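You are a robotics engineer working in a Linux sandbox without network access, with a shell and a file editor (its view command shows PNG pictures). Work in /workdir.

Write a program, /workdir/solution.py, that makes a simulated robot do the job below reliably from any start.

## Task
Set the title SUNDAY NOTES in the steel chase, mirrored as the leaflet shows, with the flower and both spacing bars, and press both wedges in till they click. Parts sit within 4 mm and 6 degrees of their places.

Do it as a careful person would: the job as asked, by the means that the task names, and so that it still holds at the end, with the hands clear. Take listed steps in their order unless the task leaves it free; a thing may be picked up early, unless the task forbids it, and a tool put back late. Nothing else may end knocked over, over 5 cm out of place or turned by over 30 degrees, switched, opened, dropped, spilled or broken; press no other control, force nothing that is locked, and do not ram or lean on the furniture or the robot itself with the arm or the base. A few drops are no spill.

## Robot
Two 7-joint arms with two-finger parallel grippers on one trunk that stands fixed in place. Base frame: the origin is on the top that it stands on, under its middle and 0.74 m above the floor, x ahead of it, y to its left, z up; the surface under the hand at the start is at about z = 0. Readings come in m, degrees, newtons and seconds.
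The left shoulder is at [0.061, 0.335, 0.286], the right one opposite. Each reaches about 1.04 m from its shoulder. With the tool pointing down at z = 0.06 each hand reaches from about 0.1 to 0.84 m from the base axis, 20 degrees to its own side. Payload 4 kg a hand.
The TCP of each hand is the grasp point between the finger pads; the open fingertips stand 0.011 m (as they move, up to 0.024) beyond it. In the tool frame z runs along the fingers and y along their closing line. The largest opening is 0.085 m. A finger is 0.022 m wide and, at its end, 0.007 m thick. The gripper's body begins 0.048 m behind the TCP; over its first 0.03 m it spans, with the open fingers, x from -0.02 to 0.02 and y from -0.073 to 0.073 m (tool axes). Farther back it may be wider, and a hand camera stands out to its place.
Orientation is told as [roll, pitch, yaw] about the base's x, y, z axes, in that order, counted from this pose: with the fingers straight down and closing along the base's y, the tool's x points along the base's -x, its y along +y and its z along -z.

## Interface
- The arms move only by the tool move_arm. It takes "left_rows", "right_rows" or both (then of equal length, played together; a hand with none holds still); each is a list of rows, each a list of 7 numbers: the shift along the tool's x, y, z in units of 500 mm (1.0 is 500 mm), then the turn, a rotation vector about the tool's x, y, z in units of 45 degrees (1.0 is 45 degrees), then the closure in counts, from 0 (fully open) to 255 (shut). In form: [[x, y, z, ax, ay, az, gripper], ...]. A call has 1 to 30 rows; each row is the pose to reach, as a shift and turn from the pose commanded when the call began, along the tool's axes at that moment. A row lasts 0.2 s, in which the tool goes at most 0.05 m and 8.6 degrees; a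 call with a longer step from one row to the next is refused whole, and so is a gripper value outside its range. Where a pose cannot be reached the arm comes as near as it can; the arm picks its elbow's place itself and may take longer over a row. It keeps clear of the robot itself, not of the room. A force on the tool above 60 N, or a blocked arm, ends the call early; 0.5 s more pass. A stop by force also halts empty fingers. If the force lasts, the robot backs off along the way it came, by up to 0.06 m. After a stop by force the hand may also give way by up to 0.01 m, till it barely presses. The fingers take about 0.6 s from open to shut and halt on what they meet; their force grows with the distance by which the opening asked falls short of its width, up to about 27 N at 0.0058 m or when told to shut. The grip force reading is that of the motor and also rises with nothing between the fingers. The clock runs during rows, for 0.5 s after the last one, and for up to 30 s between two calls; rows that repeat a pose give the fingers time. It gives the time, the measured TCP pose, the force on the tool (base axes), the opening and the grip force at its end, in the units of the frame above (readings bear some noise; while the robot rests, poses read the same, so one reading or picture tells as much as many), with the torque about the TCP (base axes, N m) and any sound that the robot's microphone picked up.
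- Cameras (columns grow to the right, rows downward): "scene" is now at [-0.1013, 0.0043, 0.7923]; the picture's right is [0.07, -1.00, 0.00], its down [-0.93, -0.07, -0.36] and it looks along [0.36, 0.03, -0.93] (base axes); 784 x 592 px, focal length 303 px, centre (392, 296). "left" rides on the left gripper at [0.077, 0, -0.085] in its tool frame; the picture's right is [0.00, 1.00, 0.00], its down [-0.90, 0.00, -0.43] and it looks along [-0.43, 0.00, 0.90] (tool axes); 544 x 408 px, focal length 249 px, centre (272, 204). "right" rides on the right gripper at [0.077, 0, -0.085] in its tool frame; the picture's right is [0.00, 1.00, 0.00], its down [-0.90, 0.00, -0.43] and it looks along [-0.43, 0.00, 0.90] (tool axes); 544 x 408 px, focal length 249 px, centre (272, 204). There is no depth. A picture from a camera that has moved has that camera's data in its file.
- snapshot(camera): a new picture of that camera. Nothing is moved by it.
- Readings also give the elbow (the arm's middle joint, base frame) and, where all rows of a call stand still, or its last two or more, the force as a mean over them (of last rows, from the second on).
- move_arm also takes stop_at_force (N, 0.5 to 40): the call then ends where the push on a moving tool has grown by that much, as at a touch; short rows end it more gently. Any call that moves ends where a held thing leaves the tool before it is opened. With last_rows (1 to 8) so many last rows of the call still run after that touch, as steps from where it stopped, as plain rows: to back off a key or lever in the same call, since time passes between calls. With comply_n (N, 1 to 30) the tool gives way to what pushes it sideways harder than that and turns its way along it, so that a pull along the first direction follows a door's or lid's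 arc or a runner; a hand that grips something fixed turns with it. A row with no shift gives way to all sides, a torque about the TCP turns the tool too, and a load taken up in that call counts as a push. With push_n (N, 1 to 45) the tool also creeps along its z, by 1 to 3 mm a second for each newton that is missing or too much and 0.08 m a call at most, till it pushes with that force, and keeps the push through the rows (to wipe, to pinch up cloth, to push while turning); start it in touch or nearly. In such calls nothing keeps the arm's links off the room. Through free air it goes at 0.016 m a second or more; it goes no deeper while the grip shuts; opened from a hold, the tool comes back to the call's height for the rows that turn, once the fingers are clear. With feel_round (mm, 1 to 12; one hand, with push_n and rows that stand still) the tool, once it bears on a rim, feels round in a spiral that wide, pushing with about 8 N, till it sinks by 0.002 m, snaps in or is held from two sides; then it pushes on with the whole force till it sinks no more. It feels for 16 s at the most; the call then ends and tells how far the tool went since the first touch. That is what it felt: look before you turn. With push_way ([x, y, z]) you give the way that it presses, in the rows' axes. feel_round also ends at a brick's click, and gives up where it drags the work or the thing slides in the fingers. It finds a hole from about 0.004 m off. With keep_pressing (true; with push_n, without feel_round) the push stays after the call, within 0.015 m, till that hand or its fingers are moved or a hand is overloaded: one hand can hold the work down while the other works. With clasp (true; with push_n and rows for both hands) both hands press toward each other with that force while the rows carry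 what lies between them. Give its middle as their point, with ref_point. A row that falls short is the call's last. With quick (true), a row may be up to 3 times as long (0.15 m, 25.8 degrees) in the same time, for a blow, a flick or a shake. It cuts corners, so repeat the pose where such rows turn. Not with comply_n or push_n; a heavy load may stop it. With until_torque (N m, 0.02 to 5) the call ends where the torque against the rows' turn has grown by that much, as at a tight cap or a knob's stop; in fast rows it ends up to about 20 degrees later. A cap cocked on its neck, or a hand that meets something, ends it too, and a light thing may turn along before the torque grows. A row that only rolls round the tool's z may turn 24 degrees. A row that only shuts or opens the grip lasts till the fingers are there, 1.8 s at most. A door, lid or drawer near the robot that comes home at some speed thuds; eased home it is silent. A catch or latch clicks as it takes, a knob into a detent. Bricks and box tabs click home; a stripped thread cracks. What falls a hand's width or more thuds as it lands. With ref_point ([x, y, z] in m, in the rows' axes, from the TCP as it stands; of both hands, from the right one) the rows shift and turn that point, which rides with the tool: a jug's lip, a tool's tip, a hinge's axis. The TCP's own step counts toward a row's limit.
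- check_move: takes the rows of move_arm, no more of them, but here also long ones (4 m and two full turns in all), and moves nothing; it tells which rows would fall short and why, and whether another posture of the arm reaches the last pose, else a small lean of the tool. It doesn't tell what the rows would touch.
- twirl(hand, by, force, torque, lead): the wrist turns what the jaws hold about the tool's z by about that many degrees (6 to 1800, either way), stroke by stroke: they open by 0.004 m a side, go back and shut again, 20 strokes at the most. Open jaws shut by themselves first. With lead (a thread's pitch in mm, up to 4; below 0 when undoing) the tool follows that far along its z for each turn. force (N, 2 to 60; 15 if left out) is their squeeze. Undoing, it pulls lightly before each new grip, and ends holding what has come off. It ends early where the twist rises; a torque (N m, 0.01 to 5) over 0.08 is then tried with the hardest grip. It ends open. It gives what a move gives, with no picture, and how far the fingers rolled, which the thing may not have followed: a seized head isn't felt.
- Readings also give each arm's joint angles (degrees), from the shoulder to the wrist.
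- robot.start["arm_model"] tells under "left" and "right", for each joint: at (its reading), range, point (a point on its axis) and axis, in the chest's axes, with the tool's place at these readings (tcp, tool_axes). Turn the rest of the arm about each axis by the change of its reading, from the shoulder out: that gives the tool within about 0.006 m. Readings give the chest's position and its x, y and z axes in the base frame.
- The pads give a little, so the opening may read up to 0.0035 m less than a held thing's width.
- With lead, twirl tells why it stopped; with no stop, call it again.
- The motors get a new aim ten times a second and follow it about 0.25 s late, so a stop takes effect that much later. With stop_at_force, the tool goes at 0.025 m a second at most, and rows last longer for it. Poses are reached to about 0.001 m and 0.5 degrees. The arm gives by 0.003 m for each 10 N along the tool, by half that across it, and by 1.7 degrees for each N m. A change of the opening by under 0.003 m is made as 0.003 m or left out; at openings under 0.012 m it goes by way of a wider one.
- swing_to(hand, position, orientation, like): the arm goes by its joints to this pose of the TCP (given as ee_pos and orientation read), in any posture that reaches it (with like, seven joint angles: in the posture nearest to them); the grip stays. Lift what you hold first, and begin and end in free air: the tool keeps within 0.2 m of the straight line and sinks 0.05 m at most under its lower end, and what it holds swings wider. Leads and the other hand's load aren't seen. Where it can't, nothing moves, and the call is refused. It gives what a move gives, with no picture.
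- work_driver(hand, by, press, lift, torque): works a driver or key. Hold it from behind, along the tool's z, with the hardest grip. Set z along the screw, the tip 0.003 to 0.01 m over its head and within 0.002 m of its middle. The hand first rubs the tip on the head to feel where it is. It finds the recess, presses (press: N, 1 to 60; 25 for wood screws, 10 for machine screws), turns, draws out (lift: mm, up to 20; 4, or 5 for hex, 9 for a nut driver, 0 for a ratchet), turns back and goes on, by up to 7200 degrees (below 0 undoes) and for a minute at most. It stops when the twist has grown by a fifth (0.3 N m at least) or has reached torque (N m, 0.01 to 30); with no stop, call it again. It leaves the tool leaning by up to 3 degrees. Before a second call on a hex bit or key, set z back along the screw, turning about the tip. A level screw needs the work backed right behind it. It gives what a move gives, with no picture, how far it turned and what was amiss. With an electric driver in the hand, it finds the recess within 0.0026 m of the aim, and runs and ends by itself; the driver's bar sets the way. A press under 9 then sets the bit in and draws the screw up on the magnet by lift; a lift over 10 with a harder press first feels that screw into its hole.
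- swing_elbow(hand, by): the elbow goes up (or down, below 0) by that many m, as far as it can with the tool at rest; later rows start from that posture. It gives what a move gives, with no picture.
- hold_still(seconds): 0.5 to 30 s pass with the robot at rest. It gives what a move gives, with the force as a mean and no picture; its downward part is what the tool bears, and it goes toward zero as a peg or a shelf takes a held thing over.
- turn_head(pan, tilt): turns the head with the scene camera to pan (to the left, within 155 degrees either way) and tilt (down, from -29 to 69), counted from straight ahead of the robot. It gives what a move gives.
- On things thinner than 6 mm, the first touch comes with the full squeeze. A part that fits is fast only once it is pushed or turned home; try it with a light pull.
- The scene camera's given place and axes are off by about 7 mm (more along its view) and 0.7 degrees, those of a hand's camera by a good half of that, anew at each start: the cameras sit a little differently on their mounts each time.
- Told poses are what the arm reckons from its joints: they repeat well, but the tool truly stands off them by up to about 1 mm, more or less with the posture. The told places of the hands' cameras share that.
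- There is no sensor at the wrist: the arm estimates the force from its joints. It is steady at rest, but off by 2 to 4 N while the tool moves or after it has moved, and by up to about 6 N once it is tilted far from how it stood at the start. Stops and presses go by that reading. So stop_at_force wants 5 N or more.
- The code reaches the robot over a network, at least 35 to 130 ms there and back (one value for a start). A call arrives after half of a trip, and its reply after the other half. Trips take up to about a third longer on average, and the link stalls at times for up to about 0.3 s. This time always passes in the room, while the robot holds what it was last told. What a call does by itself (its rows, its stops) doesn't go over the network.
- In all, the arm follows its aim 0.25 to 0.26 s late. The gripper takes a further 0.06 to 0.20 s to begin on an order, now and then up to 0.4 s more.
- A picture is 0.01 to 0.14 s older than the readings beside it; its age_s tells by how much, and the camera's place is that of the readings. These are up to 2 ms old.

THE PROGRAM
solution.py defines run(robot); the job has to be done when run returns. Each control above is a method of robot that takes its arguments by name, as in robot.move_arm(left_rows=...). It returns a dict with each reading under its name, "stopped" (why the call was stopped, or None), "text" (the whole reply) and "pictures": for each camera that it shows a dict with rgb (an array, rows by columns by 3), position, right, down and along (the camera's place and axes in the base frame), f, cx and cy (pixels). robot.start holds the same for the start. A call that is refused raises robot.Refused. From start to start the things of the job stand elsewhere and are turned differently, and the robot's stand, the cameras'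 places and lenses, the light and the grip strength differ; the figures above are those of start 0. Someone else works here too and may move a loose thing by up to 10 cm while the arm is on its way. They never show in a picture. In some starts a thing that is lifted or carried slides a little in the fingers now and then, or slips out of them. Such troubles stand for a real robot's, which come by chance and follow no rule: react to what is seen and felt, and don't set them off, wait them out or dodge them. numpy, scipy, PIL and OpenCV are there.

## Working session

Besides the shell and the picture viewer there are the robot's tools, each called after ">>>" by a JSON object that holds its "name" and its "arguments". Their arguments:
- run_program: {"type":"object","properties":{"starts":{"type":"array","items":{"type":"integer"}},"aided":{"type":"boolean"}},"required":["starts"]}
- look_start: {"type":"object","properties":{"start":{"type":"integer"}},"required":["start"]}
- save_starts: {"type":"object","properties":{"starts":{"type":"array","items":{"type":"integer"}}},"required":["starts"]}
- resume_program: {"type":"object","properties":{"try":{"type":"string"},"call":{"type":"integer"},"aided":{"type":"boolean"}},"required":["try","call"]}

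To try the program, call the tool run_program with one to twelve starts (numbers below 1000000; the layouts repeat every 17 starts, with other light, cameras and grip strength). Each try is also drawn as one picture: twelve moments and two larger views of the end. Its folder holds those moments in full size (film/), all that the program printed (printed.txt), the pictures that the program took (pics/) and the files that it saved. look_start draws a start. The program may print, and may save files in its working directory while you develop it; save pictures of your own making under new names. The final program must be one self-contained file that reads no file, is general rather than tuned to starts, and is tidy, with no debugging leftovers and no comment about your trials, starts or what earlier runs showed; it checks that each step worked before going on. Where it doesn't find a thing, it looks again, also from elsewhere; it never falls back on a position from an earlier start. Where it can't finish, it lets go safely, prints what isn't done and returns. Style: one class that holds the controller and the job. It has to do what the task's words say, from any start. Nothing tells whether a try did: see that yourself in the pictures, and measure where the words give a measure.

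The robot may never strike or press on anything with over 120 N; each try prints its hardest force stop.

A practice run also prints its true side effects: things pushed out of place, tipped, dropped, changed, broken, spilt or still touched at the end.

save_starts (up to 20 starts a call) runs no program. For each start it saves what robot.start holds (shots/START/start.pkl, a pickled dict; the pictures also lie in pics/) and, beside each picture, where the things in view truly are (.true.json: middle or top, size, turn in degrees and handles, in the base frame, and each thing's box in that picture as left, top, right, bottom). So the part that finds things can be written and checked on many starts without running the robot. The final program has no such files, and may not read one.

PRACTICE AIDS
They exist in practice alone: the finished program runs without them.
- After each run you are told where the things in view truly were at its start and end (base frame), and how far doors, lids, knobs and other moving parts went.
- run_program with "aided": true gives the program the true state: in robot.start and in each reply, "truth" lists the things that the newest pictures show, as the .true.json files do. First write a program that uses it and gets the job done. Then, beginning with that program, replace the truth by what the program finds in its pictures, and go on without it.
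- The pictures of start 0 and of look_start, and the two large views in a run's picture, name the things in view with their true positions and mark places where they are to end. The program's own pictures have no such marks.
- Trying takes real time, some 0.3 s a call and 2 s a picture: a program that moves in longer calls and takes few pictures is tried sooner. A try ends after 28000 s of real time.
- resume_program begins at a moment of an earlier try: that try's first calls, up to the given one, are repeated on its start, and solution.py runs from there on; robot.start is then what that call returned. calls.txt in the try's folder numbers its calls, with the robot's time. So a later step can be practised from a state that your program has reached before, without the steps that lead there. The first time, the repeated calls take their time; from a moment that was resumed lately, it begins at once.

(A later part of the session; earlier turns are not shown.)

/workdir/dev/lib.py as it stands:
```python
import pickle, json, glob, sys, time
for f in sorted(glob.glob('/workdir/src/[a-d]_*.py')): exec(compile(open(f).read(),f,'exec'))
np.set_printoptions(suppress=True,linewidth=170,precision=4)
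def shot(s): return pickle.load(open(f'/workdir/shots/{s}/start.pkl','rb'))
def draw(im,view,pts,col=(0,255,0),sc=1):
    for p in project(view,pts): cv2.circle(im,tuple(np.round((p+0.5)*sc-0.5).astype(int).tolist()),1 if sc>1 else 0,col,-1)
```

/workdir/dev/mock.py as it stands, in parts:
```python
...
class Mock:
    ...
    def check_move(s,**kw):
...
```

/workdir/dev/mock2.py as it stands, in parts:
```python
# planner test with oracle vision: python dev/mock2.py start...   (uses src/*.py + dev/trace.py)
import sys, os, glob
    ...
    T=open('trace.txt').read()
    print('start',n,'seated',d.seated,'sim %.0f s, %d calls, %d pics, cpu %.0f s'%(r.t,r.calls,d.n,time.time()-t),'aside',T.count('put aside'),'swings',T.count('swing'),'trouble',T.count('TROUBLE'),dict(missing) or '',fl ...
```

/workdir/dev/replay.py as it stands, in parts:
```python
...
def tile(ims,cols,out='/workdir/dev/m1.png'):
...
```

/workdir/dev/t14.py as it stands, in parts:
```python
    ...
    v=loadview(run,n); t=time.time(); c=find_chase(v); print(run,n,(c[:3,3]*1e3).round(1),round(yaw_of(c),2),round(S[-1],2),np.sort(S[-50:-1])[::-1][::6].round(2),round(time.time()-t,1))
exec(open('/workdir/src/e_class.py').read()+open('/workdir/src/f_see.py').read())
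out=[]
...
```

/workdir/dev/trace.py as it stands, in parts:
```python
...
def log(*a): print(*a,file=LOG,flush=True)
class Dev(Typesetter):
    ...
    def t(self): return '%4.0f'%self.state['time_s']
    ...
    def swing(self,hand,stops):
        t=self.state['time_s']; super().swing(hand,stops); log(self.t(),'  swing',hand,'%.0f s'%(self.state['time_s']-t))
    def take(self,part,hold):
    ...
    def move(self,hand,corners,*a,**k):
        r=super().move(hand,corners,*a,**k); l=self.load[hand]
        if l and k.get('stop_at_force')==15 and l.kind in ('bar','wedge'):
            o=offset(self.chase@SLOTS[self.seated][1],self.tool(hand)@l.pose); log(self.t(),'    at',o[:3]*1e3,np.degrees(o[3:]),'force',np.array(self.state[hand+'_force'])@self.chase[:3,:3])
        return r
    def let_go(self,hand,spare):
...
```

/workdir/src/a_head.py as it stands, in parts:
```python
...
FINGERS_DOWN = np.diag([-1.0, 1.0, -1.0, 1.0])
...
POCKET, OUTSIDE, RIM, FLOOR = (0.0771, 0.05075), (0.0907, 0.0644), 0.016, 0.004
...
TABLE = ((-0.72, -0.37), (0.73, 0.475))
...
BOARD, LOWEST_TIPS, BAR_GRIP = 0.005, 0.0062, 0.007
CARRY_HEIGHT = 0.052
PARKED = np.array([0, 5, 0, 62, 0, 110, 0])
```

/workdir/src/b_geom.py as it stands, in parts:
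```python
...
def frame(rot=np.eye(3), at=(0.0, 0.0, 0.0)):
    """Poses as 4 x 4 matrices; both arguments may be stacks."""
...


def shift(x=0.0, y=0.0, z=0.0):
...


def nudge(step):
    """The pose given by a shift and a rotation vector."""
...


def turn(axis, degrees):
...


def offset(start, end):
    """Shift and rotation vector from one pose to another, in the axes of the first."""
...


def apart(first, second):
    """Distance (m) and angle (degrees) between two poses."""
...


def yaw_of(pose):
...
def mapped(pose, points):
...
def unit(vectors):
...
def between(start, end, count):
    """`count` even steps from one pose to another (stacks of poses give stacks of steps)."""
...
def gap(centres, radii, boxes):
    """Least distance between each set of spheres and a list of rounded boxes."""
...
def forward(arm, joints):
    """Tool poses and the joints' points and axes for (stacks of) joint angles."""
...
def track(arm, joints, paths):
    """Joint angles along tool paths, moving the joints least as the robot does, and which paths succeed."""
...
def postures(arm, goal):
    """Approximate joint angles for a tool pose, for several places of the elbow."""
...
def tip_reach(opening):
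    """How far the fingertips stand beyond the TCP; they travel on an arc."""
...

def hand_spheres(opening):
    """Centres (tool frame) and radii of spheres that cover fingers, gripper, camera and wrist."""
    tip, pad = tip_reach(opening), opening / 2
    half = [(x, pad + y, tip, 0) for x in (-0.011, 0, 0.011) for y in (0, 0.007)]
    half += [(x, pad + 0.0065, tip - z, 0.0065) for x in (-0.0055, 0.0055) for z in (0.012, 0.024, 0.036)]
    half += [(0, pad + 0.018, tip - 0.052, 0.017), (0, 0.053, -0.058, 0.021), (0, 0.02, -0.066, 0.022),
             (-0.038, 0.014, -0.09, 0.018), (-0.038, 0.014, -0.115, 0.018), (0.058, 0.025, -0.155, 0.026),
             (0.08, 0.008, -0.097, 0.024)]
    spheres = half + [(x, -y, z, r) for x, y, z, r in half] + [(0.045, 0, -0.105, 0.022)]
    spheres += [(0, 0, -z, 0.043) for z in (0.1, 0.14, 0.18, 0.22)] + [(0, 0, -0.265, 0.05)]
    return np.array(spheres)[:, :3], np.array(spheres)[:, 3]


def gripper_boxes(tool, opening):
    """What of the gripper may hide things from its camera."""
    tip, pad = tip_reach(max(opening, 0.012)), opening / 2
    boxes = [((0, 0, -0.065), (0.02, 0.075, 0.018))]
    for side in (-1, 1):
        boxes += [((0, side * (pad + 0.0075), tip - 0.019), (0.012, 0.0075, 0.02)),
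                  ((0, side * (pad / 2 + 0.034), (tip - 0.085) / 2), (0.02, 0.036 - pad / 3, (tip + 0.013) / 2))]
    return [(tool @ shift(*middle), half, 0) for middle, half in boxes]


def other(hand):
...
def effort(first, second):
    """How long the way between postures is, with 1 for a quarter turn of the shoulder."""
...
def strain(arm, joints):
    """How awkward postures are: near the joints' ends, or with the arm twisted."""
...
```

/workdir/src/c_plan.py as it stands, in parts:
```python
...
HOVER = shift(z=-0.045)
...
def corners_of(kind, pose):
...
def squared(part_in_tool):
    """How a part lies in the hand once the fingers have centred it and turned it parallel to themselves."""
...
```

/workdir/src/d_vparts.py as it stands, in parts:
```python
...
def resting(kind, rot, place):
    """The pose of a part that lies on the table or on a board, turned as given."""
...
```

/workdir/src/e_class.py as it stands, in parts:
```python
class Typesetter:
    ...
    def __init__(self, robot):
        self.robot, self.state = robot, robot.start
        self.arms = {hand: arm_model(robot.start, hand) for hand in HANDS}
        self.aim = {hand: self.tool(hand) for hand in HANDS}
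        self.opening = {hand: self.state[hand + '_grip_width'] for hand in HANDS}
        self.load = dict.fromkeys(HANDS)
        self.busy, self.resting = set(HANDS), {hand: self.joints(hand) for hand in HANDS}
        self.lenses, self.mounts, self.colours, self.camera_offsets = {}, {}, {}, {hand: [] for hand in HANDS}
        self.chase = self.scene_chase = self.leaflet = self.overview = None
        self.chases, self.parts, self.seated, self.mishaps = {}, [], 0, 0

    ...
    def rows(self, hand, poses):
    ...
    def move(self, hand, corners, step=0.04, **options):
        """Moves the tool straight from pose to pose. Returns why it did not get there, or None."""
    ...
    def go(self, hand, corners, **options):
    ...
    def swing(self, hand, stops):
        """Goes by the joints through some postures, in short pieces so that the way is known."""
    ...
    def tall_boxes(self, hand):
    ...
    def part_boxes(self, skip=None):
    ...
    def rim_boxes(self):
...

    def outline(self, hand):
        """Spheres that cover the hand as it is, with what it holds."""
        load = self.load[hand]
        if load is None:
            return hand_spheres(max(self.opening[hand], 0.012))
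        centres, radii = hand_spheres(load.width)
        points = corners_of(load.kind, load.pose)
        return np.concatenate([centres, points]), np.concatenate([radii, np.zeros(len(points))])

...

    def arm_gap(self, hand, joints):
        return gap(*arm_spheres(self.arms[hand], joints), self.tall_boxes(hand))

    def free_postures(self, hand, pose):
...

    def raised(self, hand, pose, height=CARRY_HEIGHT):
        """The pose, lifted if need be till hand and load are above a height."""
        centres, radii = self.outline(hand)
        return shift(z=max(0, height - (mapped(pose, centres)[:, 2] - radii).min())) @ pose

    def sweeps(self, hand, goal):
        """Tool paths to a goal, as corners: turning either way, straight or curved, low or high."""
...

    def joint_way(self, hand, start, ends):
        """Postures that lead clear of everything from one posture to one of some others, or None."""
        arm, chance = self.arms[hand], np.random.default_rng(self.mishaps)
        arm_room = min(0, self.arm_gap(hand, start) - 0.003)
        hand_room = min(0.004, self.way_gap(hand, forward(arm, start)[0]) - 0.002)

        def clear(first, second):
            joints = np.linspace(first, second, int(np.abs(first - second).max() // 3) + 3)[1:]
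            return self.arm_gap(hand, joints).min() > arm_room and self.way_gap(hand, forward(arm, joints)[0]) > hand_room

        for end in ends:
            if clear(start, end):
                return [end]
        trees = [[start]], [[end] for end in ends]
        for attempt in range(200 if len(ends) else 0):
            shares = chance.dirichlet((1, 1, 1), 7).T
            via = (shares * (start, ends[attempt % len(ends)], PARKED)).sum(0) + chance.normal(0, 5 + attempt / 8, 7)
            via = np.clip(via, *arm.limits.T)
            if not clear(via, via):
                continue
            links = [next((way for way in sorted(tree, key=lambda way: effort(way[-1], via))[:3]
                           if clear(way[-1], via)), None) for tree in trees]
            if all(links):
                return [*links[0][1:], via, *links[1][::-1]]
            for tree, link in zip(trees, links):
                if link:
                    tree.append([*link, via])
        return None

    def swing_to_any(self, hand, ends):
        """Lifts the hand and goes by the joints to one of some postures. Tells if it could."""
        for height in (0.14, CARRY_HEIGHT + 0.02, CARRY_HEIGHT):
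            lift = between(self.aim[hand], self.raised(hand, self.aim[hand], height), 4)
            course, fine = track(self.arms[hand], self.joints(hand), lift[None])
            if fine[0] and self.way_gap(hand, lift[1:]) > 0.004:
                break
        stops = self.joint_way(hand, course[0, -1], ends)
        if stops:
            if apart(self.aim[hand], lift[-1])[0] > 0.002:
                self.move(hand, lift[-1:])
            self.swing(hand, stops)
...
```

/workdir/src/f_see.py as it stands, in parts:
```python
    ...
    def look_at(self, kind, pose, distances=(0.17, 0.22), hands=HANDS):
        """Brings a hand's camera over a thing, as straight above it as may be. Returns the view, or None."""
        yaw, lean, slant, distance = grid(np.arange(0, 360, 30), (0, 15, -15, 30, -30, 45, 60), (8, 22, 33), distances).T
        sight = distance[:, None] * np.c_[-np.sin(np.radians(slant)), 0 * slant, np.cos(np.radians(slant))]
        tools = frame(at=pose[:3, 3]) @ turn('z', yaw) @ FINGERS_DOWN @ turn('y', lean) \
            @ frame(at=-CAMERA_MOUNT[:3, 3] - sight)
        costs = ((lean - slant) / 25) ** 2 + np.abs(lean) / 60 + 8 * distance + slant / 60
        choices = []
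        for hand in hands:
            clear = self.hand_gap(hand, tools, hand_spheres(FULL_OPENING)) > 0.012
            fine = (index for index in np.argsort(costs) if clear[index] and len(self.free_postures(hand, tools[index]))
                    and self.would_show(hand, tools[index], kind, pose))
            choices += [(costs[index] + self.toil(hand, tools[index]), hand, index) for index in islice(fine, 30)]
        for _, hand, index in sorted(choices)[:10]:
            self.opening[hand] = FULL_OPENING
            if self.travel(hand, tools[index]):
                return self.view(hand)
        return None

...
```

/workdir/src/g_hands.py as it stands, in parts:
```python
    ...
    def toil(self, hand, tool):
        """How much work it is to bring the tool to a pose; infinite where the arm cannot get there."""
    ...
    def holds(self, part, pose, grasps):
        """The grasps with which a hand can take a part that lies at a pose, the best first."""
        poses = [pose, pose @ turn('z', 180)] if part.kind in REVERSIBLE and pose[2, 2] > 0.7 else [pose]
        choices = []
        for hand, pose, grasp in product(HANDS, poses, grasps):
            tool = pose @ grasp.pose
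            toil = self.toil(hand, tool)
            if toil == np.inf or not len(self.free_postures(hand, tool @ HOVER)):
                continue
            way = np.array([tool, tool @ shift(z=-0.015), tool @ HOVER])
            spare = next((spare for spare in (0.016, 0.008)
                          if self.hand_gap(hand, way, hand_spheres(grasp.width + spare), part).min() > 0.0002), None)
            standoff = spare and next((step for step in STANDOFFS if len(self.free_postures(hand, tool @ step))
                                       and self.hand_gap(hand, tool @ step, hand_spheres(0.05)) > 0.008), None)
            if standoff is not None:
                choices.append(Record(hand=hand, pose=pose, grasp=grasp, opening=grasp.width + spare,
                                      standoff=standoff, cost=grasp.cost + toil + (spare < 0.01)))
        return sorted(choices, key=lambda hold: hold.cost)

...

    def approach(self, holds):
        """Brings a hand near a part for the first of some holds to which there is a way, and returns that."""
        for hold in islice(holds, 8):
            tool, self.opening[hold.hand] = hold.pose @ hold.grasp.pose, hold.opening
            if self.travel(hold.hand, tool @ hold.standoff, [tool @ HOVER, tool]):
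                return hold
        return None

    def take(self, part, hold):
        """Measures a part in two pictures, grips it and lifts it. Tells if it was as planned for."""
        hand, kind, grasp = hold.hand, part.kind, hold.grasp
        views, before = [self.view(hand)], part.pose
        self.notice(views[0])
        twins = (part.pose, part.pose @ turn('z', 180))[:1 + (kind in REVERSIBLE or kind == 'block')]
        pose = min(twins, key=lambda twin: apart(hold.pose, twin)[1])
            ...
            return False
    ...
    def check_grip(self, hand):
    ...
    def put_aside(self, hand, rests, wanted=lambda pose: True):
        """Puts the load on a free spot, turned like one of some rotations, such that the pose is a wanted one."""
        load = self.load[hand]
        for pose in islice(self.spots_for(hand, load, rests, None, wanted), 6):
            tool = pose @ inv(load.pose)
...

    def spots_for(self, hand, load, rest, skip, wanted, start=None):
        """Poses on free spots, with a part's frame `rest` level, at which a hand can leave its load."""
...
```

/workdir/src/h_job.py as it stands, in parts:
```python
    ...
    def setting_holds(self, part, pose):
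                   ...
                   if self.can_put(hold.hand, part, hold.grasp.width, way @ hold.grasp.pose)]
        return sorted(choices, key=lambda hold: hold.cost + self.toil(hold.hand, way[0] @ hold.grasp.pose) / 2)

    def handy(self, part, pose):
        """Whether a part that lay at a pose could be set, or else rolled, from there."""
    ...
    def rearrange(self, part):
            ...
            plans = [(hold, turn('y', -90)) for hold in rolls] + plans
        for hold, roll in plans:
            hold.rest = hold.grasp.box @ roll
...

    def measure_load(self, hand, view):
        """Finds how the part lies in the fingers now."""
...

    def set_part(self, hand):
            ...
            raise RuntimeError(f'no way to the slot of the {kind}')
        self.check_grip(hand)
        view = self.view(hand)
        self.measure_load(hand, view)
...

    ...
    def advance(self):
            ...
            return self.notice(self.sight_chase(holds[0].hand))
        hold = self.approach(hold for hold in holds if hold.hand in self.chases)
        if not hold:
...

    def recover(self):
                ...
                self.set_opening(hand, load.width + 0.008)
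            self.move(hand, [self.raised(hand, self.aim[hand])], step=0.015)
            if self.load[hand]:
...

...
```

View /workdir/dev/m1.png

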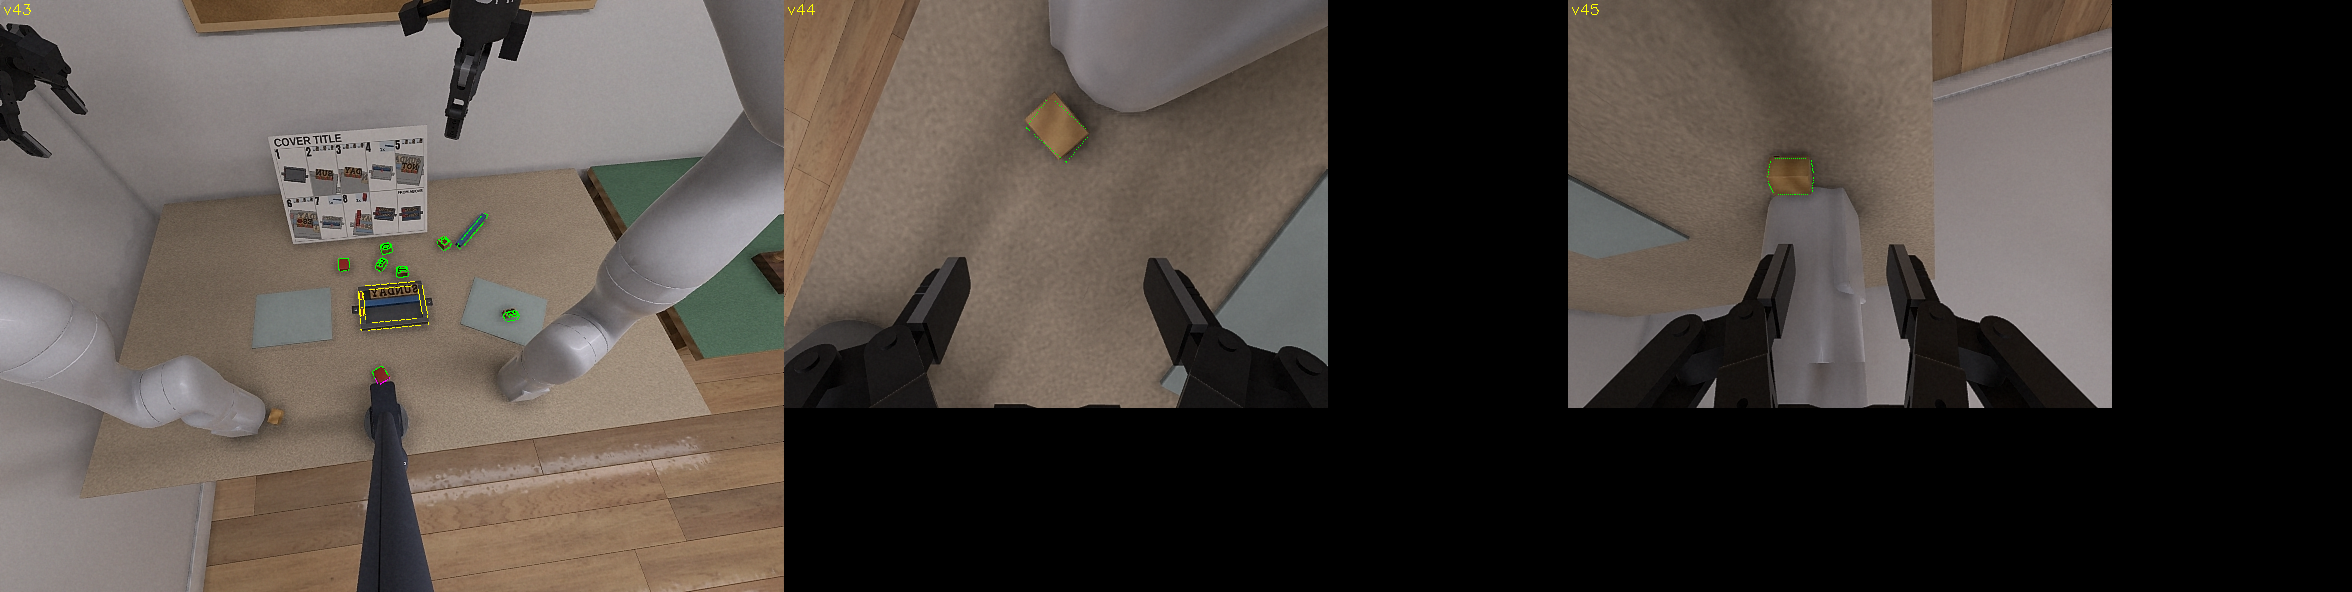

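```bash
cd /workdir && python - <<'EOF'
p='src/e_class.py'; s=open(p).read()
a=s.index("    def outline(self, hand):"); b=s.index("    def arm_gap(")
s=s[:a]+'''    def shape(self, hand):
        """The hand as it is now, with what it holds."""
        return shape_of(self.opening[hand], self.load[hand])

    def hand_gap(self, hand, tools, shape, skip=None):
        centres = mapped(tools, shape.centres)
        boxes = [*self.tall_boxes(hand), *self.rim_boxes(), *self.part_boxes(skip)]
        return np.minimum(gap(centres, shape.radii, boxes), (centres[..., 2] - shape.radii).min(-1) - BOARD)

    def way_gap(self, hand, tools, shape, skip=None):
        """The least room for a hand along a way; a load also has to stay over the table."""
        room = self.hand_gap(hand, tools, shape, skip).min()
        if shape.loaded:
            places = (inv(self.chase) @ tools)[..., :2, 3]
            room = min(room, (places - TABLE[0]).min(), (TABLE[1] - places).min())
        return room

'''+s[b:]
a=s.index("    def raised(self"); b=s.index("    def joint_way(")
s=s[:a]+'''    def sweeps(self, hand, start, goal, shape):
        """Tool paths from pose to pose, as corners, the best first. A load stays low and beside the chase if it can."""
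        first, last = raised(start, shape), raised(goal, shape)
        quaternion = Rotation.from_matrix(last[:3, :3] @ first[:3, :3].T).as_quat(canonical=True)
        short = np.degrees(2 * np.arctan2(quaternion[2], quaternion[3]))
        middle, shoulder = (first[:3, 3] + last[:3, 3]) / 2, self.arms[hand].points[1]
        vias = [middle, shoulder + 0.45 * unit((middle - shoulder) * (1, 1, 0) + (0.05, 0, 0)),
                *mapped(self.chase, [(0, 0, 0), (0, -0.14, 0), (-0.18, -0.04, 0), (0.18, -0.04, 0)])]
        paths, costs = [], []
        for yaw, via, rise, steady in product((short, short - np.copysign(360, short)), vias, (0, 0.04, 0.15), (1, 0)):
            shares = np.linspace(0, 1, 7) if steady else np.clip(np.linspace(-0.25, 1.25, 7), 0, 1)
            turns = turn('z', yaw * shares) @ first @ nudge(np.outer(shares, offset(first, turn('z', -yaw) @ last)))
            ends, via = (first[:3, 3], last[:3, 3]), np.array([*via[:2], middle[2]])
            places = [*np.linspace(ends[0], via, 3, endpoint=False), *np.linspace(via, ends[1], 4)] if steady \\
                else [ends[0], *[via] * 5, ends[1]]
            corners = raised(frame(turns[:, :3, :3], places), shape, CARRY_HEIGHT + rise)
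            paths.append([start, *corners, goal])
            over_chase = gap(via[None], 0, [(self.chase, (*OUTSIDE, 1), 0)]) < 0.02
            costs.append(norm(np.subtract(ends, via), axis=1).sum() + abs(yaw) / 900 + 0.05 * (not steady)
                         + 2 * rise + shape.loaded * (6 * rise + 0.08 * over_chase))
        return np.array(paths)[np.argsort(costs)]

    def routes(self, hand, joints, corners, shape, skip=None):
        """Clear tool paths from the first of some poses to the second, from where the arm can go on through the rest.

        Yields the corners of each whole path, and the posture at its end.
        """
        paths = self.sweeps(hand, *corners[:2], shape)
        paths = np.concatenate([paths, np.tile(np.reshape(corners[2:], (-1, 4, 4)), (len(paths), 1, 1, 1))], 1)
        for batch in (paths[:6], paths[6:]):
            tools = between(batch[:, :-1], batch[:, 1:], 4).reshape(len(batch), -1, 4, 4)
            courses, fine = track(self.arms[hand], joints, tools)
            for index in np.flatnonzero(fine):
                if self.arm_gap(hand, courses[index, 4:]).min() > 0 \\
                        and self.way_gap(hand, tools[index, 4:28], shape, skip) > 0.002 \\
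                        and self.way_gap(hand, tools[index, 28:32], shape, skip) > 0:
                    yield batch[index], courses[index, -1]

    def possible(self, hand, corners):
        """Whether the robot itself finds that it can go through some poses, the first being where it is."""
        poses = between(corners[:-1], corners[1:], min(3, 30 // (len(corners) - 1))).reshape(-1, 4, 4)
        return hand + ' hand would fall short' not in self.robot.check_move(**self.rows(hand, poses))

    def sweep_to(self, hand, goal, onward=(), suits=None):
        """Goes to a pose along a tool path. Tells if it could."""
        routes = self.routes(hand, self.joints(hand), [self.aim[hand], goal, *onward], self.shape(hand))
        for corners, joints in islice(routes, 4):
            if (suits is None or suits(joints)) and self.possible(hand, corners):
                self.go(hand, corners[1:9], step=0.03 if self.load[hand] else 0.04)
                return True
        return False

'''+s[b:]
a=s.index("    def joint_way(")
s=s[:a]+'''    def joint_way(self, hand, start, ends):
        """Postures that lead clear of everything from one posture to one of some others, or None."""
        arm, shape, chance = self.arms[hand], self.shape(hand), np.random.default_rng(self.mishaps)
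        arm_room = min(0, self.arm_gap(hand, start) - 0.003)
        hand_room = min(0.004, self.way_gap(hand, forward(arm, start)[0], shape) - 0.002)

        def clear(first, second):
            joints = np.linspace(first, second, int(np.abs(first - second).max() // 3) + 3)[1:]
            return self.arm_gap(hand, joints).min() > arm_room \\
                and self.way_gap(hand, forward(arm, joints)[0], shape) > hand_room

        for end in ends:
            if clear(start, end):
                return [end]
        trees = [[start]], [[end] for end in ends]
        for attempt in range(200 if len(ends) else 0):
            shares = chance.dirichlet((1, 1, 1), 7).T
            via = (shares * (start, ends[attempt % len(ends)], PARKED)).sum(0) + chance.normal(0, 5 + attempt / 8, 7)
            via = np.clip(via, *arm.limits.T)
            if not clear(via, via):
                continue
            links = [next((way for way in sorted(tree, key=lambda way: effort(way[-1], via))[:3]
                           if clear(way[-1], via)), None) for tree in trees]
            if all(links):
                return [*links[0][1:], via, *links[1][::-1]]
            for tree, link in zip(trees, links):
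                if link:
                    tree.append([*link, via])
        return None

    def swing_to_any(self, hand, ends):
        """Lifts the hand and goes by the joints to one of some postures. Tells if it could."""
        for height in (0.14, CARRY_HEIGHT + 0.02, CARRY_HEIGHT):
            lift = between(self.aim[hand], raised(self.aim[hand], self.shape(hand), height), 4)
            course, fine = track(self.arms[hand], self.joints(hand), lift[None])
            if fine[0] and self.way_gap(hand, lift[1:], self.shape(hand)) > 0.004:
                break
        stops = self.joint_way(hand, course[0, -1], ends)
        if stops:
            if apart(self.aim[hand], lift[-1])[0] > 0.002:
                self.move(hand, lift[-1:])
            self.swing(hand, stops)
        return bool(stops)

    def swing_over(self, hand, goal, onward=(), suits=None):
        """Goes by the joints to above a pose, and then down to it. Tells if it could."""
        arm = self.arms[hand]
        for height in (0.12, CARRY_HEIGHT):
            top = raised(goal, self.shape(hand), height)
            seeds = self.free_postures(hand, top)
            if not len(seeds) or self.way_gap(hand, between(goal, top, 4), self.shape(hand)) < 0:
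                continue
            corners = np.array([top, top, goal, *onward])
            tools = between(corners[:-1], corners[1:], 4).reshape(-1, 4, 4)
            courses, fine = track(arm, seeds, np.tile(tools, (len(seeds), 1, 1, 1)))
            courses = courses[fine & (self.arm_gap(hand, courses).min(1) > 0)]
            order = np.argsort(effort(self.joints(hand), courses[:, 3]) + strain(arm, courses[:, 3]))
            ends = (course[3] for course in courses[order[:8]] if suits is None or suits(course[-1]))
            if self.swing_to_any(hand, list(islice(ends, 3))):
                if not self.possible(hand, corners[1:]):
                    return False
                self.go(hand, [goal])
                return True
        return False

    def travel(self, hand, goal, onward=(), suits=None):
        """Brings the tool to a pose from which it can go on through some more, into a posture that suits."""
        self.park(other(hand))
        self.busy.add(hand)
        return self.sweep_to(hand, goal, onward, suits) or self.swing_over(hand, goal, onward, suits)

    def park(self, hand):
        """Folds an arm up high over its own shoulder."""
        if hand in self.busy:
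            roll = np.clip(self.joints(hand)[6], -120, 120)
            ends = [PARKED + (inward, 0, 0, 0, 0, 0, roll) for inward in (-15, 0, 15, 30)]
            yaw = yaw_of(self.aim[hand] @ FINGERS_DOWN)
            middle = shift(0.4, self.arms[hand].points[1, 1] / 2, 0.2) @ turn('z', yaw) @ FINGERS_DOWN
            if not (self.swing_to_any(hand, ends) or self.sweep_to(hand, middle) and self.swing_to_any(hand, ends)):
                raise RuntimeError(f'the {hand} arm has no clear way up')
            self.busy.discard(hand)
            self.resting[hand] = self.joints(hand)
'''
s=s.replace("self.chases, self.parts, self.seated, self.mishaps = {}, [], 0, 0","self.chases, self.parts, self.tried, self.seated, self.mishaps = {}, [], [], 0, 0")
open(p,'w').write(s)

p='src/b_geom.py'; s=open(p).read()
a=s.index("def hand_spheres("); b=s.index("def gripper_boxes")
s=s[:a]+'''def shape_of(opening, load=None):
    """Spheres (tool frame) that cover fingers, gripper, camera and wrist, and points on what the hand holds."""
    opening = load.width if load else max(opening, 0.012)
    tip, pad = tip_reach(opening), opening / 2
    half = [(x, pad + y, tip, 0) for x in (-0.011, 0, 0.011) for y in (0, 0.007)]
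    half += [(x, pad + 0.0065, tip - z, 0.0065) for x in (-0.0055, 0.0055) for z in (0.012, 0.024, 0.036)]
    half += [(0, pad + 0.018, tip - 0.052, 0.017), (0, 0.053, -0.058, 0.021), (0, 0.02, -0.066, 0.022),
             (-0.038, 0.014, -0.09, 0.018), (-0.038, 0.014, -0.115, 0.018), (0.058, 0.025, -0.155, 0.026),
             (0.08, 0.008, -0.097, 0.024)]
    spheres = half + [(x, -y, z, r) for x, y, z, r in half] + [(0.045, 0, -0.105, 0.022)]
    spheres += [(0, 0, -z, 0.043) for z in (0.1, 0.14, 0.18, 0.22)] + [(0, 0, -0.265, 0.05)]
    spheres += [(*point, 0) for point in corners_of(load.kind, load.pose)] if load else []
    return Record(centres=np.array(spheres)[:, :3], radii=np.array(spheres)[:, 3], loaded=bool(load))


def raised(tools, shape, height=CARRY_HEIGHT):
    """Tool poses, lifted if need be till hand and load are above a height."""
    lowest = (mapped(tools, shape.centres)[..., 2] - shape.radii).min(-1)
    return frame(at=np.multiply.outer(np.maximum(0, height - lowest), (0, 0, 1))) @ tools


'''+s[b:]
open(p,'w').write(s)
for p in ('src/f_see.py','src/g_hands.py'):
    s=open(p).read().replace('hand_spheres(','shape_of('); open(p,'w').write(s)
p='src/h_job.py'; s=open(p).read().replace("self.raised(hand, self.aim[hand])","raised(self.aim[hand], self.shape(hand))"); open(p,'w').write(s)
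p='src/a_head.py'; s=open(p).read().replace("CARRY_HEIGHT = 0.052","CARRY_HEIGHT = 0.046"); open(p,'w').write(s)

p='src/g_hands.py'; s=open(p).read()
s=s.replace('''                choices.append(Record(hand=hand, pose=pose, grasp=grasp, opening=grasp.width + spare,
                                      standoff=standoff, cost=grasp.cost + toil + (spare < 0.01)))
''','''                failures = sum(hand == used and np.all(np.less(apart(tool, aim), (0.015, 20))) for used, aim in self.tried)
                choices.append(Record(hand=hand, pose=pose, grasp=grasp, opening=grasp.width + spare, standoff=standoff,
                                      load=Record(kind=part.kind, width=grasp.width, pose=squared(inv(grasp.pose))),
                                      cost=grasp.cost + toil + (spare < 0.01) + failures ** 2))
''')
a=s.index("    def approach("); b=s.index("    def take(")
s=s[:a]+'''    def approach(self, part, holds, low=True):
        """Brings a hand near a part for the first of some holds to which there is a way, and returns that.

        If the part is to stay low, the arm takes a posture from which a tool path leads to the hold's `target`.
        """
        for hold in islice(holds, 8):
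            tool, self.opening[hold.hand] = hold.pose @ hold.grasp.pose, hold.opening

            def suits(joints):
                return any(self.routes(hold.hand, joints, [tool, *hold.target], shape_of(0, hold.load), part))

            if self.travel(hold.hand, tool @ hold.standoff, [tool @ HOVER, tool], suits if low else None):
                self.tried.append((hold.hand, tool))
                return hold
        return None

'''+s[b:]
a=s.index("        for pose in islice(self.spots_for(hand, load, rests"); b=s.index("                self.check_grip(hand)\n                self.go(hand, [shift(z=0.008)")
s=s[:a]+'''        poses = list(islice(self.spots_for(hand, load, rests, None, wanted), 6))
        for go_to, pose in product((self.sweep_to, self.swing_over), poses):
            tool = pose @ inv(load.pose)
            if go_to(hand, shift(z=0.025) @ tool, [tool]):
'''+s[b:]
open(p,'w').write(s)

p='src/h_job.py'; s=open(p).read()
s=s.replace('''        return sorted(choices, key=lambda hold: hold.cost + self.toil(hold.hand, way[0] @ hold.grasp.pose) / 2)
''','''        for hold in choices:
            hold.target = way @ hold.grasp.pose
        return sorted(choices, key=lambda hold: hold.cost + self.toil(hold.hand, hold.target[0]) / 2)
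''')
a=s.index("        for hold, roll in plans:"); b=s.index("    def measure_load")
s=s[:a]+'''
        def placeable(wanted):
            for hold, roll in plans[:20]:
                hold.rest = hold.grasp.box @ roll
                for pose in islice(self.spots_for(hold.hand, hold.load, hold.rest, part, wanted, hold.pose @ hold.grasp.pose), 1):
                    hold.target = [shift(z=0.025) @ pose @ hold.grasp.pose]
                    yield hold

        for wanted, low in product((lambda pose: self.handy(part, pose), lambda pose: True), (True, False)):
            hold = self.approach(part, placeable(wanted), low)
            if hold:
                if self.take(part, hold):
                    self.put_aside(hold.hand, hold.rest, wanted)
                return
        raise RuntimeError(f'no hand can take the {part.kind}')

'''+s[b:]
s=s.replace("hold = self.approach(hold for hold in holds if hold.hand in self.chases)","""holds = [hold for hold in holds if hold.hand in self.chases]
        hold = self.approach(part, holds) or self.approach(part, holds, low=False)""")
open(p,'w').write(s)
p='dev/trace.py'; s=open(p).read()
s=s.replace("""        r=super().move(hand,corners,*a,**k); l=self.load[hand]
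""","""        r=super().move(hand,corners,*a,**k); l=self.load[hand]
        if r and 'short' in r: log('     short:',self.state['text'][:260].replace('\\n',' '))
""")
s=s.replace("log(self.t(),'  swing',hand,","log(self.t(),'  swing','LOADED' if self.load[hand] else '',hand,")
open(p,'w').write(s)
p='dev/mock2.py'; s=open(p).read()
s=s.replace("'trouble',T.count('TROUBLE')","'loaded',T.count('LOADED'),'trouble',T.count('TROUBLE')")
open(p,'w').write(s)
EOF
(timeout 250 python dev/mock2.py 9 & timeout 250 python dev/mock2.py 12; wait); python dev/build.py dev/trace.py
```

```text
start 9 seated 16 sim 527 s, 392 calls, 62 pics, cpu 33 s aside 3 swings 12 loaded 0 trouble 0 
start 12 seated 16 sim 526 s, 395 calls, 69 pics, cpu 34 s aside 4 swings 7 loaded 0 trouble 0 
1625 lines
```

>>> {"name": "run_program", "arguments": {"starts": [9,12], "aided": true}}

```text
start 9: the program ran to its end; ended at 276 s after 214 calls; force stops 0; side effects: type bar is still touched; picture: runs/018_start9/film.png
truly, at the start (base frame, m): letter s block middle [0.238, -0.361, 0.017], turned 5.0 degrees; letter u block middle [0.305, -0.041, 0.016], turned 49.0 degrees; letter n block middle [0.229, -0.189, 0.012], turned -111.0 degrees; letter d block middle [0.196, 0.051, 0.012], turned -126.0 degrees; letter a block middle [0.297, 0.156, 0.017], turned 99.0 degrees; letter y block middle [0.445, -0.19, 0.012], turned 90.0 degrees; spacing bar middle [0.239, 0.366, 0.007], turned -167.0 degrees; letter n block middle [0.476, 0.257, 0.012], turned -86.0 degrees; letter o block middle [0.496, -0.052, 0.012], turned 13.0 degrees; letter t block middle [0.408, -0.09, 0.012], turned -4.0 degrees; letter e block middle [0.44, -0.031, 0.012], turned -126.0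 degrees; letter s block middle [0.176, -0.106, 0.012], turned -13.0 degrees; flower block middle [0.497, -0.231, 0.012], turned -59.0 degrees; spacing bar middle [0.539, -0.33, 0.007], turned 135.0 degrees; locking wedge middle [0.114, 0.0, 0.009], turned 26.0 degrees; locking wedge middle [0.452, 0.078, 0.009], turned 179.0 degrees
truly, at the end (base frame, m): letter s block middle [0.238, -0.361, 0.017], turned 5.0 degrees; letter u block middle [0.339, -0.097, 0.016], turned -90.0 degrees; letter n block middle [0.339, -0.073, 0.016], turned -90.0 degrees; letter d block middle [0.339, -0.05, 0.016], turned -90.0 degrees; letter a block middle [0.34, -0.027, 0.016], turned -90.0 degrees; letter y block middle [0.34, -0.004, 0.016], turned -90.0 degrees; spacing bar middle [0.311, -0.044, 0.048], turned -90.0 degrees; letter n block middle [0.499, 0.346, 0.012], turned -89.0 degrees; letter o block middle [0.496, -0.052, 0.012], turned 13.0 degrees; letter t block middle [0.408, -0.09, 0.012], turned -4.0 degrees; letter e block middle [0.44, -0.031, 0.012], turned -126.0 degrees; letter s block middle [0.339, -0.118, 0.016], turned 90.0 degrees; flower block middle [0.497, -0.231, 0.012], turned -59.0 degrees; spacing bar middle [0.539, -0.33, 0.007], turned 135.0 degrees; locking wedge middle [0.114, 0.0, 0.009], turned 26.0 degrees; locking wedge middle [0.452, 0.078, 0.009], turned 179.0 degrees
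Trouble: the N is not in the left hand
Trouble: the arm fell short
                                                                                                                  ~~~~~~~~~~~~~~~^^
  File "solution.py", line 1532, in recover
    self.put_aside(hand, QUARTER_TURNS[up.argmax()])
    ~~~~~~~~~~~~~~^^^^^^^^^^^^^^^^^^^^^^^^^^^^^^^^^^
  File "solution.py", line 1602, in put_aside
    super().put_aside(hand,*a); log(self.t(),'  put aside',self.rel(self.parts[-1].pose))
    ~~~~~~~~~~~~~~~~~^^^^^^^^^
  File "solution.py", line 1368, in put_aside
    raise RuntimeError(f'no room to put the {load.kind} down')
RuntimeError: no room to put the bar down

seated 6 time  276 pictures 41 cpu 27

start 12: the program ran to its end; ended at 1827 s after 1212 calls; force stops 0; side effects: none; picture: runs/018_start12/film.png
truly, at the start (base frame, m): letter s block middle [0.582, -0.215, 0.012], turned 176.0 degrees; letter u block middle [0.405, 0.13, 0.012], turned 110.0 degrees; letter n block middle [0.182, -0.341, 0.012], turned -177.0 degrees; letter d block middle [0.188, 0.056, 0.012], turned 139.0 degrees; letter a block middle [0.453, 0.297, 0.012], turned 167.0 degrees; letter y block middle [0.133, -0.221, 0.012], turned 165.0 degrees; spacing bar middle [0.317, 0.495, 0.007], turned -59.0 degrees; letter n block middle [0.273, 0.255, 0.017], turned 66.0 degrees; letter o block middle [0.302, -0.402, 0.012], turned -174.0 degrees; letter t block middle [0.194, -0.039, 0.012], turned -37.0 degrees; letter e block middle [0.316, 0.105, 0.016], turned 131.0 degrees; letter s block middle [0.46, 0.196, 0.012], turned -153.0 degrees; flower block middle [0.381, -0.178, 0.017], turned 136.0 degrees; spacing bar middle [0.423, -0.024, 0.007],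 turned 123.0 degrees; locking wedge middle [0.485, 0.086, 0.009], turned -171.0 degrees; locking wedge middle [0.349, 0.195, 0.009], turned -176.0 degrees
truly, at the end (base frame, m): letter s block middle [0.34, -0.018, 0.016], turned 90.0 degrees; letter u block middle [0.34, 0.003, 0.016], turned -90.0 degrees; letter n block middle [0.29, -0.015, 0.016], turned -90.0 degrees; letter d block middle [0.34, 0.05, 0.016], turned -90.0 degrees; letter a block middle [0.34, 0.073, 0.016], turned -90.0 degrees; letter y block middle [0.34, 0.096, 0.016], turned -90.0 degrees; spacing bar middle [0.264, 0.05, 0.011], turned 90.0 degrees; letter n block middle [0.34, 0.027, 0.016], turned -90.0 degrees; letter o block middle [0.29, 0.009, 0.016], turned -90.0 degrees; letter t block middle [0.289, 0.032, 0.016], turned -90.0 degrees; letter e block middle [0.289, 0.053, 0.016], turned -90.0 degrees; letter s block middle [0.289, 0.072, 0.016], turned -90.0 degrees; flower block middle [0.289, 0.097, 0.016], turned -90.0 degrees; spacing bar middle [0.314, 0.05, 0.011], turned 90.0 degrees; locking wedge middle [0.398, 0.01, 0.015], turned 161.0 degrees; locking wedge middle [0.339, 0.118, 0.021], turned -90.0 degrees
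Trouble: stopped in row 5 (right hand): the held thing left the tool; the commanded pose is now the measured one
Trouble: the arm fell short
Trouble: stopped in row 18 (right hand): the held thing left the tool; the commanded pose is now the measured one
seated 14 time 1827 pictures 200 cpu 235
```

```bash
cd /workdir && mv runs/018_start12 runs/118_start12; grep -v '  v[0-9]*:' runs/018_start9/trace.txt | sed -n '/take bar/,$p' | cut -c1-330 | head -12; echo ------; grep -v '  v[0-9]*:' runs/118_start12/trace.txt | sed -n '/take wedge/,$p' | cut -c1-250 | head -50; grep -B3 -A2 TROUBLE runs/118_start12/trace.txt | cut -c1-300
```

```text
 263 take bar left [-417.2  -65.     7.3] lean 11 cost 2.1
 269   taken True v40 [240.7 364.4   7.7] tilt 11.7 width 18.8
 273   v41 load moved [ 3.8 -1.   0.9] [ 0.   6.3 -0.3]
 273   v41 chase [0.1 0.5 0. ] -0.27
     short: time_s: 275.1 left_ee_pos: [0.3103, 0.0333, 0.0476] left_orientation: [-0.3, 16.7, 89.7] left_force: [-2.1, -0.9, 15.2] left_torque: [0.31, 0.03, -0.06] left_grip_width: 0.0181 left_gripper_force: 41.2 left_joint angles: [23.7, 34.5, -21.4, 128.6, -4.1, 7.7, 5
 275     at [-2.2 -5.8 20.7] [ 0.3 -0.3 -0.4] force [ 0.9 -2.1 15.2]
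 275 TROUBLE RuntimeError: the arm fell short ['advance', 'set_part']
     short: time_s: 276.0 left_ee_pos: [0.312, 0.0343, 0.0666] left_orientation: [-0.1, 16.4, 90.0] left_force: [0.3, -0.4, -1.5] left_torque: [0.03, 0.12, -0.13] left_grip_width: 0.0181 left_gripper_force: 41.6 left_joint angles: [22.9, 31.5, -22.1, 127.5, -4.4, 12.0, 53
Traceback (most recent call last):
  File "solution.py", line 1559, in work
    self.advance()
    ~~~~~~~~~~~~^^
------
 502 take wedge left [-145.4   45.1   12.2] lean 37 cost 1.3
 506    push None z 31.5 [-1.6 -0.9  2.5] ['taken', "right joints allow a turn about the tool's z of", 'left_mean force', 'right_mean force', 'stopped in row 5 (right hand)', "left joints allow a turn about the tool's z of"] 
 509   taken True v72 [348.1 195.2   9.2] tilt 0.0 width 30.0
 521    push None z 28.3 [ 1.6  2.1 -0.7] ['taken', "right joints allow a turn about the tool's z of", 'left_mean force', 'right_mean force', 'stopped in row 5 (right hand)', "left joints allow a turn about the tool's z of"] 
 523   put aside [150.  75.  17.]
 523 examine wedge [-35.2 180.   10.7] 0
 533 take wedge left [-35.1 179.7  10. ] lean 3 cost 0.1
 537    push None z 29.6 [-1.2  0.6  1.6] ['taken', "right joints allow a turn about the tool's z of", 'left_mean force', 'right_mean force', 'stopped in row 5 (right hand)', "left joints allow a turn about the tool's z of"] 
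 540   taken True v75 [484.9  86.4   9.5] tilt 0.0 width 34.0
 545    push None z 30.0 [-0.6  0.   4. ] ['taken', "right joints allow a turn about the tool's z of", 'left_mean force', 'right_mean force', 'stopped in row 5 (right hand)', "left joints allow a turn about the tool's z of"] 
 548   put aside [-25. 125.   9.]
 548 examine wedge [-25. 125.   9.] 0
 555 take wedge left [-25.7 124.9  10.3] lean 6 cost 0.1
 559    push None z 29.8 [-1.  -0.1  1.3] ['taken', "right joints allow a turn about the tool's z of", 'left_mean force', 'right_mean force', 'stopped in row 5 (right hand)', "left joints allow a turn about the tool's z of"] 
 562   taken True v78 [430.2  77.1   9.8] tilt 0.0 width 34.0
 568    push None z 29.8 [-0.6  1.5  6.9] ['taken', "right joints allow a turn about the tool's z of", 'left_mean force', 'right_mean force', 'stopped in row 5 (right hand)', "left joints allow a turn about the tool's z of"] 
 571   put aside [-25. 125.   9.]
 571 examine wedge [-25. 125.   9.] 0
 581 take wedge left [-25.1 124.5  10.3] lean 3 cost 0.3
 585    push None z 29.5 [-0.3  0.2  1.5] ['taken', "right joints allow a turn about the tool's z of", 'left_mean force', 'right_mean force', 'stopped in row 5 (right hand)', "left joints allow a turn about the tool's z of"] 
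 587   taken True v81 [429.8  75.4   9.5] tilt 0.0 width 30.0
 593    push None z 29.5 [-0.6  0.6  4.8] ['taken', "right joints allow a turn about the tool's z of", 'left_mean force', 'right_mean force', 'stopped in row 5 (right hand)', "left joints allow a turn about the tool's z of"] 
 595   put aside [-25. 125.   9.]
 595 examine wedge [-25. 125.   9.] 0
 604 take wedge left [-25.2 125.9   9.6] lean 4 cost 0.4
 608    push None z 29.1 [-0.3  0.7  1.4] ['taken', "right joints allow a turn about the tool's z of", 'left_mean force', 'right_mean force', 'stopped in row 5 (right hand)', "left joints allow a turn about the tool's z of"] 
 610   taken True v84 [430.6  76.4   8.7] tilt 0.0 width 34.0
 616    push None z 29.1 [0.5 1.5 2.7] ['taken', "right joints allow a turn about the tool's z of", 'left_mean force', 'right_mean force', 'stopped in row 5 (right hand)', "left joints allow a turn about the tool's z of"] 
 618   put aside [-25. 125.   9.]
 618 examine wedge [-25. 125.   9.] 0
 627 take wedge left [-25.  125.1   9.4] lean 4 cost 0.4
 631    push None z 29.5 [0.  1.  1.2] ['taken', "right joints allow a turn about the tool's z of", 'left_mean force', 'right_mean force', 'stopped in row 5 (right hand)', "left joints allow a turn about the tool's z of"] 
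 634   taken True v87 [430.5  76.1   8.8] tilt 0.0 width 30.0
 639    push None z 29.3 [-0.8  1.4  3.8] ['taken', "right joints allow a turn about the tool's z of", 'left_mean force', 'right_mean force', 'stopped in row 5 (right hand)', "left joints allow a turn about the tool's z of"] 
 642   put aside [-25. 125.   9.]
 642 examine wedge [-25. 125.   9.] 0
 654   swing  left 4 s
 659 take wedge right [-24.5 124.9  10. ] lean 2 cost 1.0
 663    push None z 29.4 [ 1.4  2.5 -0.7] ['taken', "right joints allow a turn about the tool's z of", 'left_mean force', 'right_mean force', 'stopped in row 5 (right hand)', "left joints allow a turn about the tool's z of"] 
 666   taken True v90 [429.3  75.8   9.5] tilt 0.0 width 34.0
 668    ! move_arm stopped in row 5 (right hand): the held thing left the tool; the comma 
 668 TROUBLE RuntimeError: stopped in row 5 (right hand): the held thing left the tool; the commanded p ['advance', 'rearrange', 'put_aside', 'put_aside', 'sweep_to', 'go']
 670 examine wedge [-24.9 125.6  19.5] 0
 680 take wedge right [-33.7 124.7  11. ] lean 0 cost 0.3
 686    push None z 30.9 [0.8 1.4 0.6] ['taken', "right joints allow a turn about the tool's z of", 'left_mean force', 'right_mean force', 'stopped in row 5 (right hand)', "left joints allow a turn about the tool's z of"] 
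 689   taken True v93 [429.9  84.3   9.9] tilt 0.0 width 30.0
 695    push None z 30.6 [1.1 0.4 3.7] ['taken', "right joints allow a turn about the tool's z of", 'left_mean force', 'right_mean force', 'stopped in row 5 (right hand)', "left joints allow a turn about the tool's z of"] 
 698   put aside [-25. 125.   9.]
 698 examine wedge [152.3  73.2  18.8] 0
 701 examine wedge [-23.9 125.1  10.1] 0
 663    push None z 29.4 [ 1.4  2.5 -0.7] ['taken', "right joints allow a turn about the tool's z of", 'left_mean force', 'right_mean force', 'stopped in row 5 (right hand)', "left joints allow a turn about the tool's z of"] 
 666   taken True v90 [429.3  75.8   9.5] tilt 0.0 width 34.0
 668    ! move_arm stopped in row 5 (right hand): the held thing left the tool; the comma 
 668 TROUBLE RuntimeError: stopped in row 5 (right hand): the held thing left the tool; the commanded p ['advance', 'rearrange', 'put_aside', 'put_aside', 'sweep_to', 'go']
 670 examine wedge [-24.9 125.6  19.5] 0
 673   v91: wedge? wedge
--
chest axes: [[1.0, 0.0, 0.0004], [0.0, 1.0, 0.0001], [-0.0004, -0.0001, 1.0]]
head pan, tilt: [2.8, 60.7]
     short: time_s: 1430.0 left_ee_pos: [0.3907, 0.4178, 0.5184] left_orientation: [-2.6, 1.0, 126.2] left_force: [0.4, 0.7, 0.7] left_torque: [-0.16, 0.27, -0.21] left_grip_width: 0.0853 left_gripper_force: 0.0 left_joint angles: [-16.9, 5.2, -2.1, 61.8, 0.2, 110.2, 68.7
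1430 TROUBLE RuntimeError: the arm fell short ['advance', 'set_part', 'go']
1431 examine wedge [   1.4 -121.9    8.9] 0
1434   v162: wedge
--
1812    push None z 34.4 [ 0.8  0.9 -0.2] ['taken', "right joints allow a turn about the tool's z of", 'left_mean force', 'right_mean force', 'stopped in row 5 (right hand)', "left joints allow a turn about the tool's z of"] 
1814   taken True v200 [ 380.3 -100.8   22.9] tilt 0.0 width 30.4
1819    ! move_arm stopped in row 18 (right hand): the held thing left the tool; the comm 
1819 TROUBLE RuntimeError: stopped in row 18 (right hand): the held thing left the tool; the commanded  ['advance', 'rearrange', 'put_aside', 'put_aside', 'sweep_to', 'go']
1827   swing  right 4 s
```

```bash
cd /workdir && grep -v '  v[0-9]*:' runs/118_start12/trace.txt | grep -v 'push None z [23]' | sed 's/\[.taken.*)*"\]//' | awk '$1>1395 && $1<1470' | cut -c1-200; grep -n -i -E 'click|sound' runs/118_start12/calls.txt | head; tail -3 runs/118_start12/calls.txt | cut -c1-300; ls runs/118_start12 | grep -v pkl; awk '/142[0-9]\.|1430\./' runs/118_start12/calls.txt | cut -c1-250 | head -20
```

```text
1402 take wedge right [-25.4 126.2  18.6] lean 7 cost 0.5
1407    push None z 43.6 [-0.3  0.8  0.2]  
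1409   taken True v160 [429.4  76.5  17.3] tilt 5.3 width 30.9
1412   v161 load moved [-0.3  0.4  0.2] [ 0.3  1.5 -0.2]
1412   v161 chase [-0.1  0.3 -0.2] 0.13
1415    push None z 49.7 [-0.4  2.2 -0.4]  
1415     at [-0.3 -0.3  1.3] [-0.   0.2 -0.1] force [-2.2 -0.4 -0.4]
1418   let go [-0.3 -0.3  1.3] [-0.   0.2 -0.1] force [-2.2 -0.4 -0.4]
1423    push None z 63.9 [ 0.1 -1.2  6.2]  
1425    push 15 z 62.9 [-1.  -1.8 13.5] ['taken', "right joints allow a turn about the tool's z of", 'left_mean force', 'right_mean force', 'stopped in row 5 (right hand)', "left joints allow a turn a
1425    ! move_arm  {'heard': 'snap'}
1427    push 25 z 62.8 [-2.4 -6.8 23.8]  90.0]
1429    push 35 z 62.7 [ -4.1 -10.2  34.9]  90.0]
1430 TROUBLE RuntimeError: the arm fell short ['advance', 'set_part', 'go']
1431 examine wedge [   1.4 -121.9    8.9] 0
1441 take wedge right [   1.  -124.4    9.4] lean 39 cost 1.4
1448   taken True v164 [181.1  48.8   9.9] tilt 0.0 width 30.0
1461   put aside [-75. 125.  17.]
1461 examine wedge [-75. 125.  17.] 0
1210 1822.6 s move_arm
1211 1824.9 s swing_to
1212 1827.1 s swing_to
calls.txt
film
film.png
pics
printed.txt
solution.py
trace.txt
962 1423.3 s move_arm
963 1425.1 s move_arm
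964 1426.9 s move_arm
965 1428.7 s move_arm
966 1430.0 s move_arm
967 1430.8 s move_arm
```

```bash
cd /workdir
python dev/replay.py 18 39 40 41
```

```text
(no output)
```

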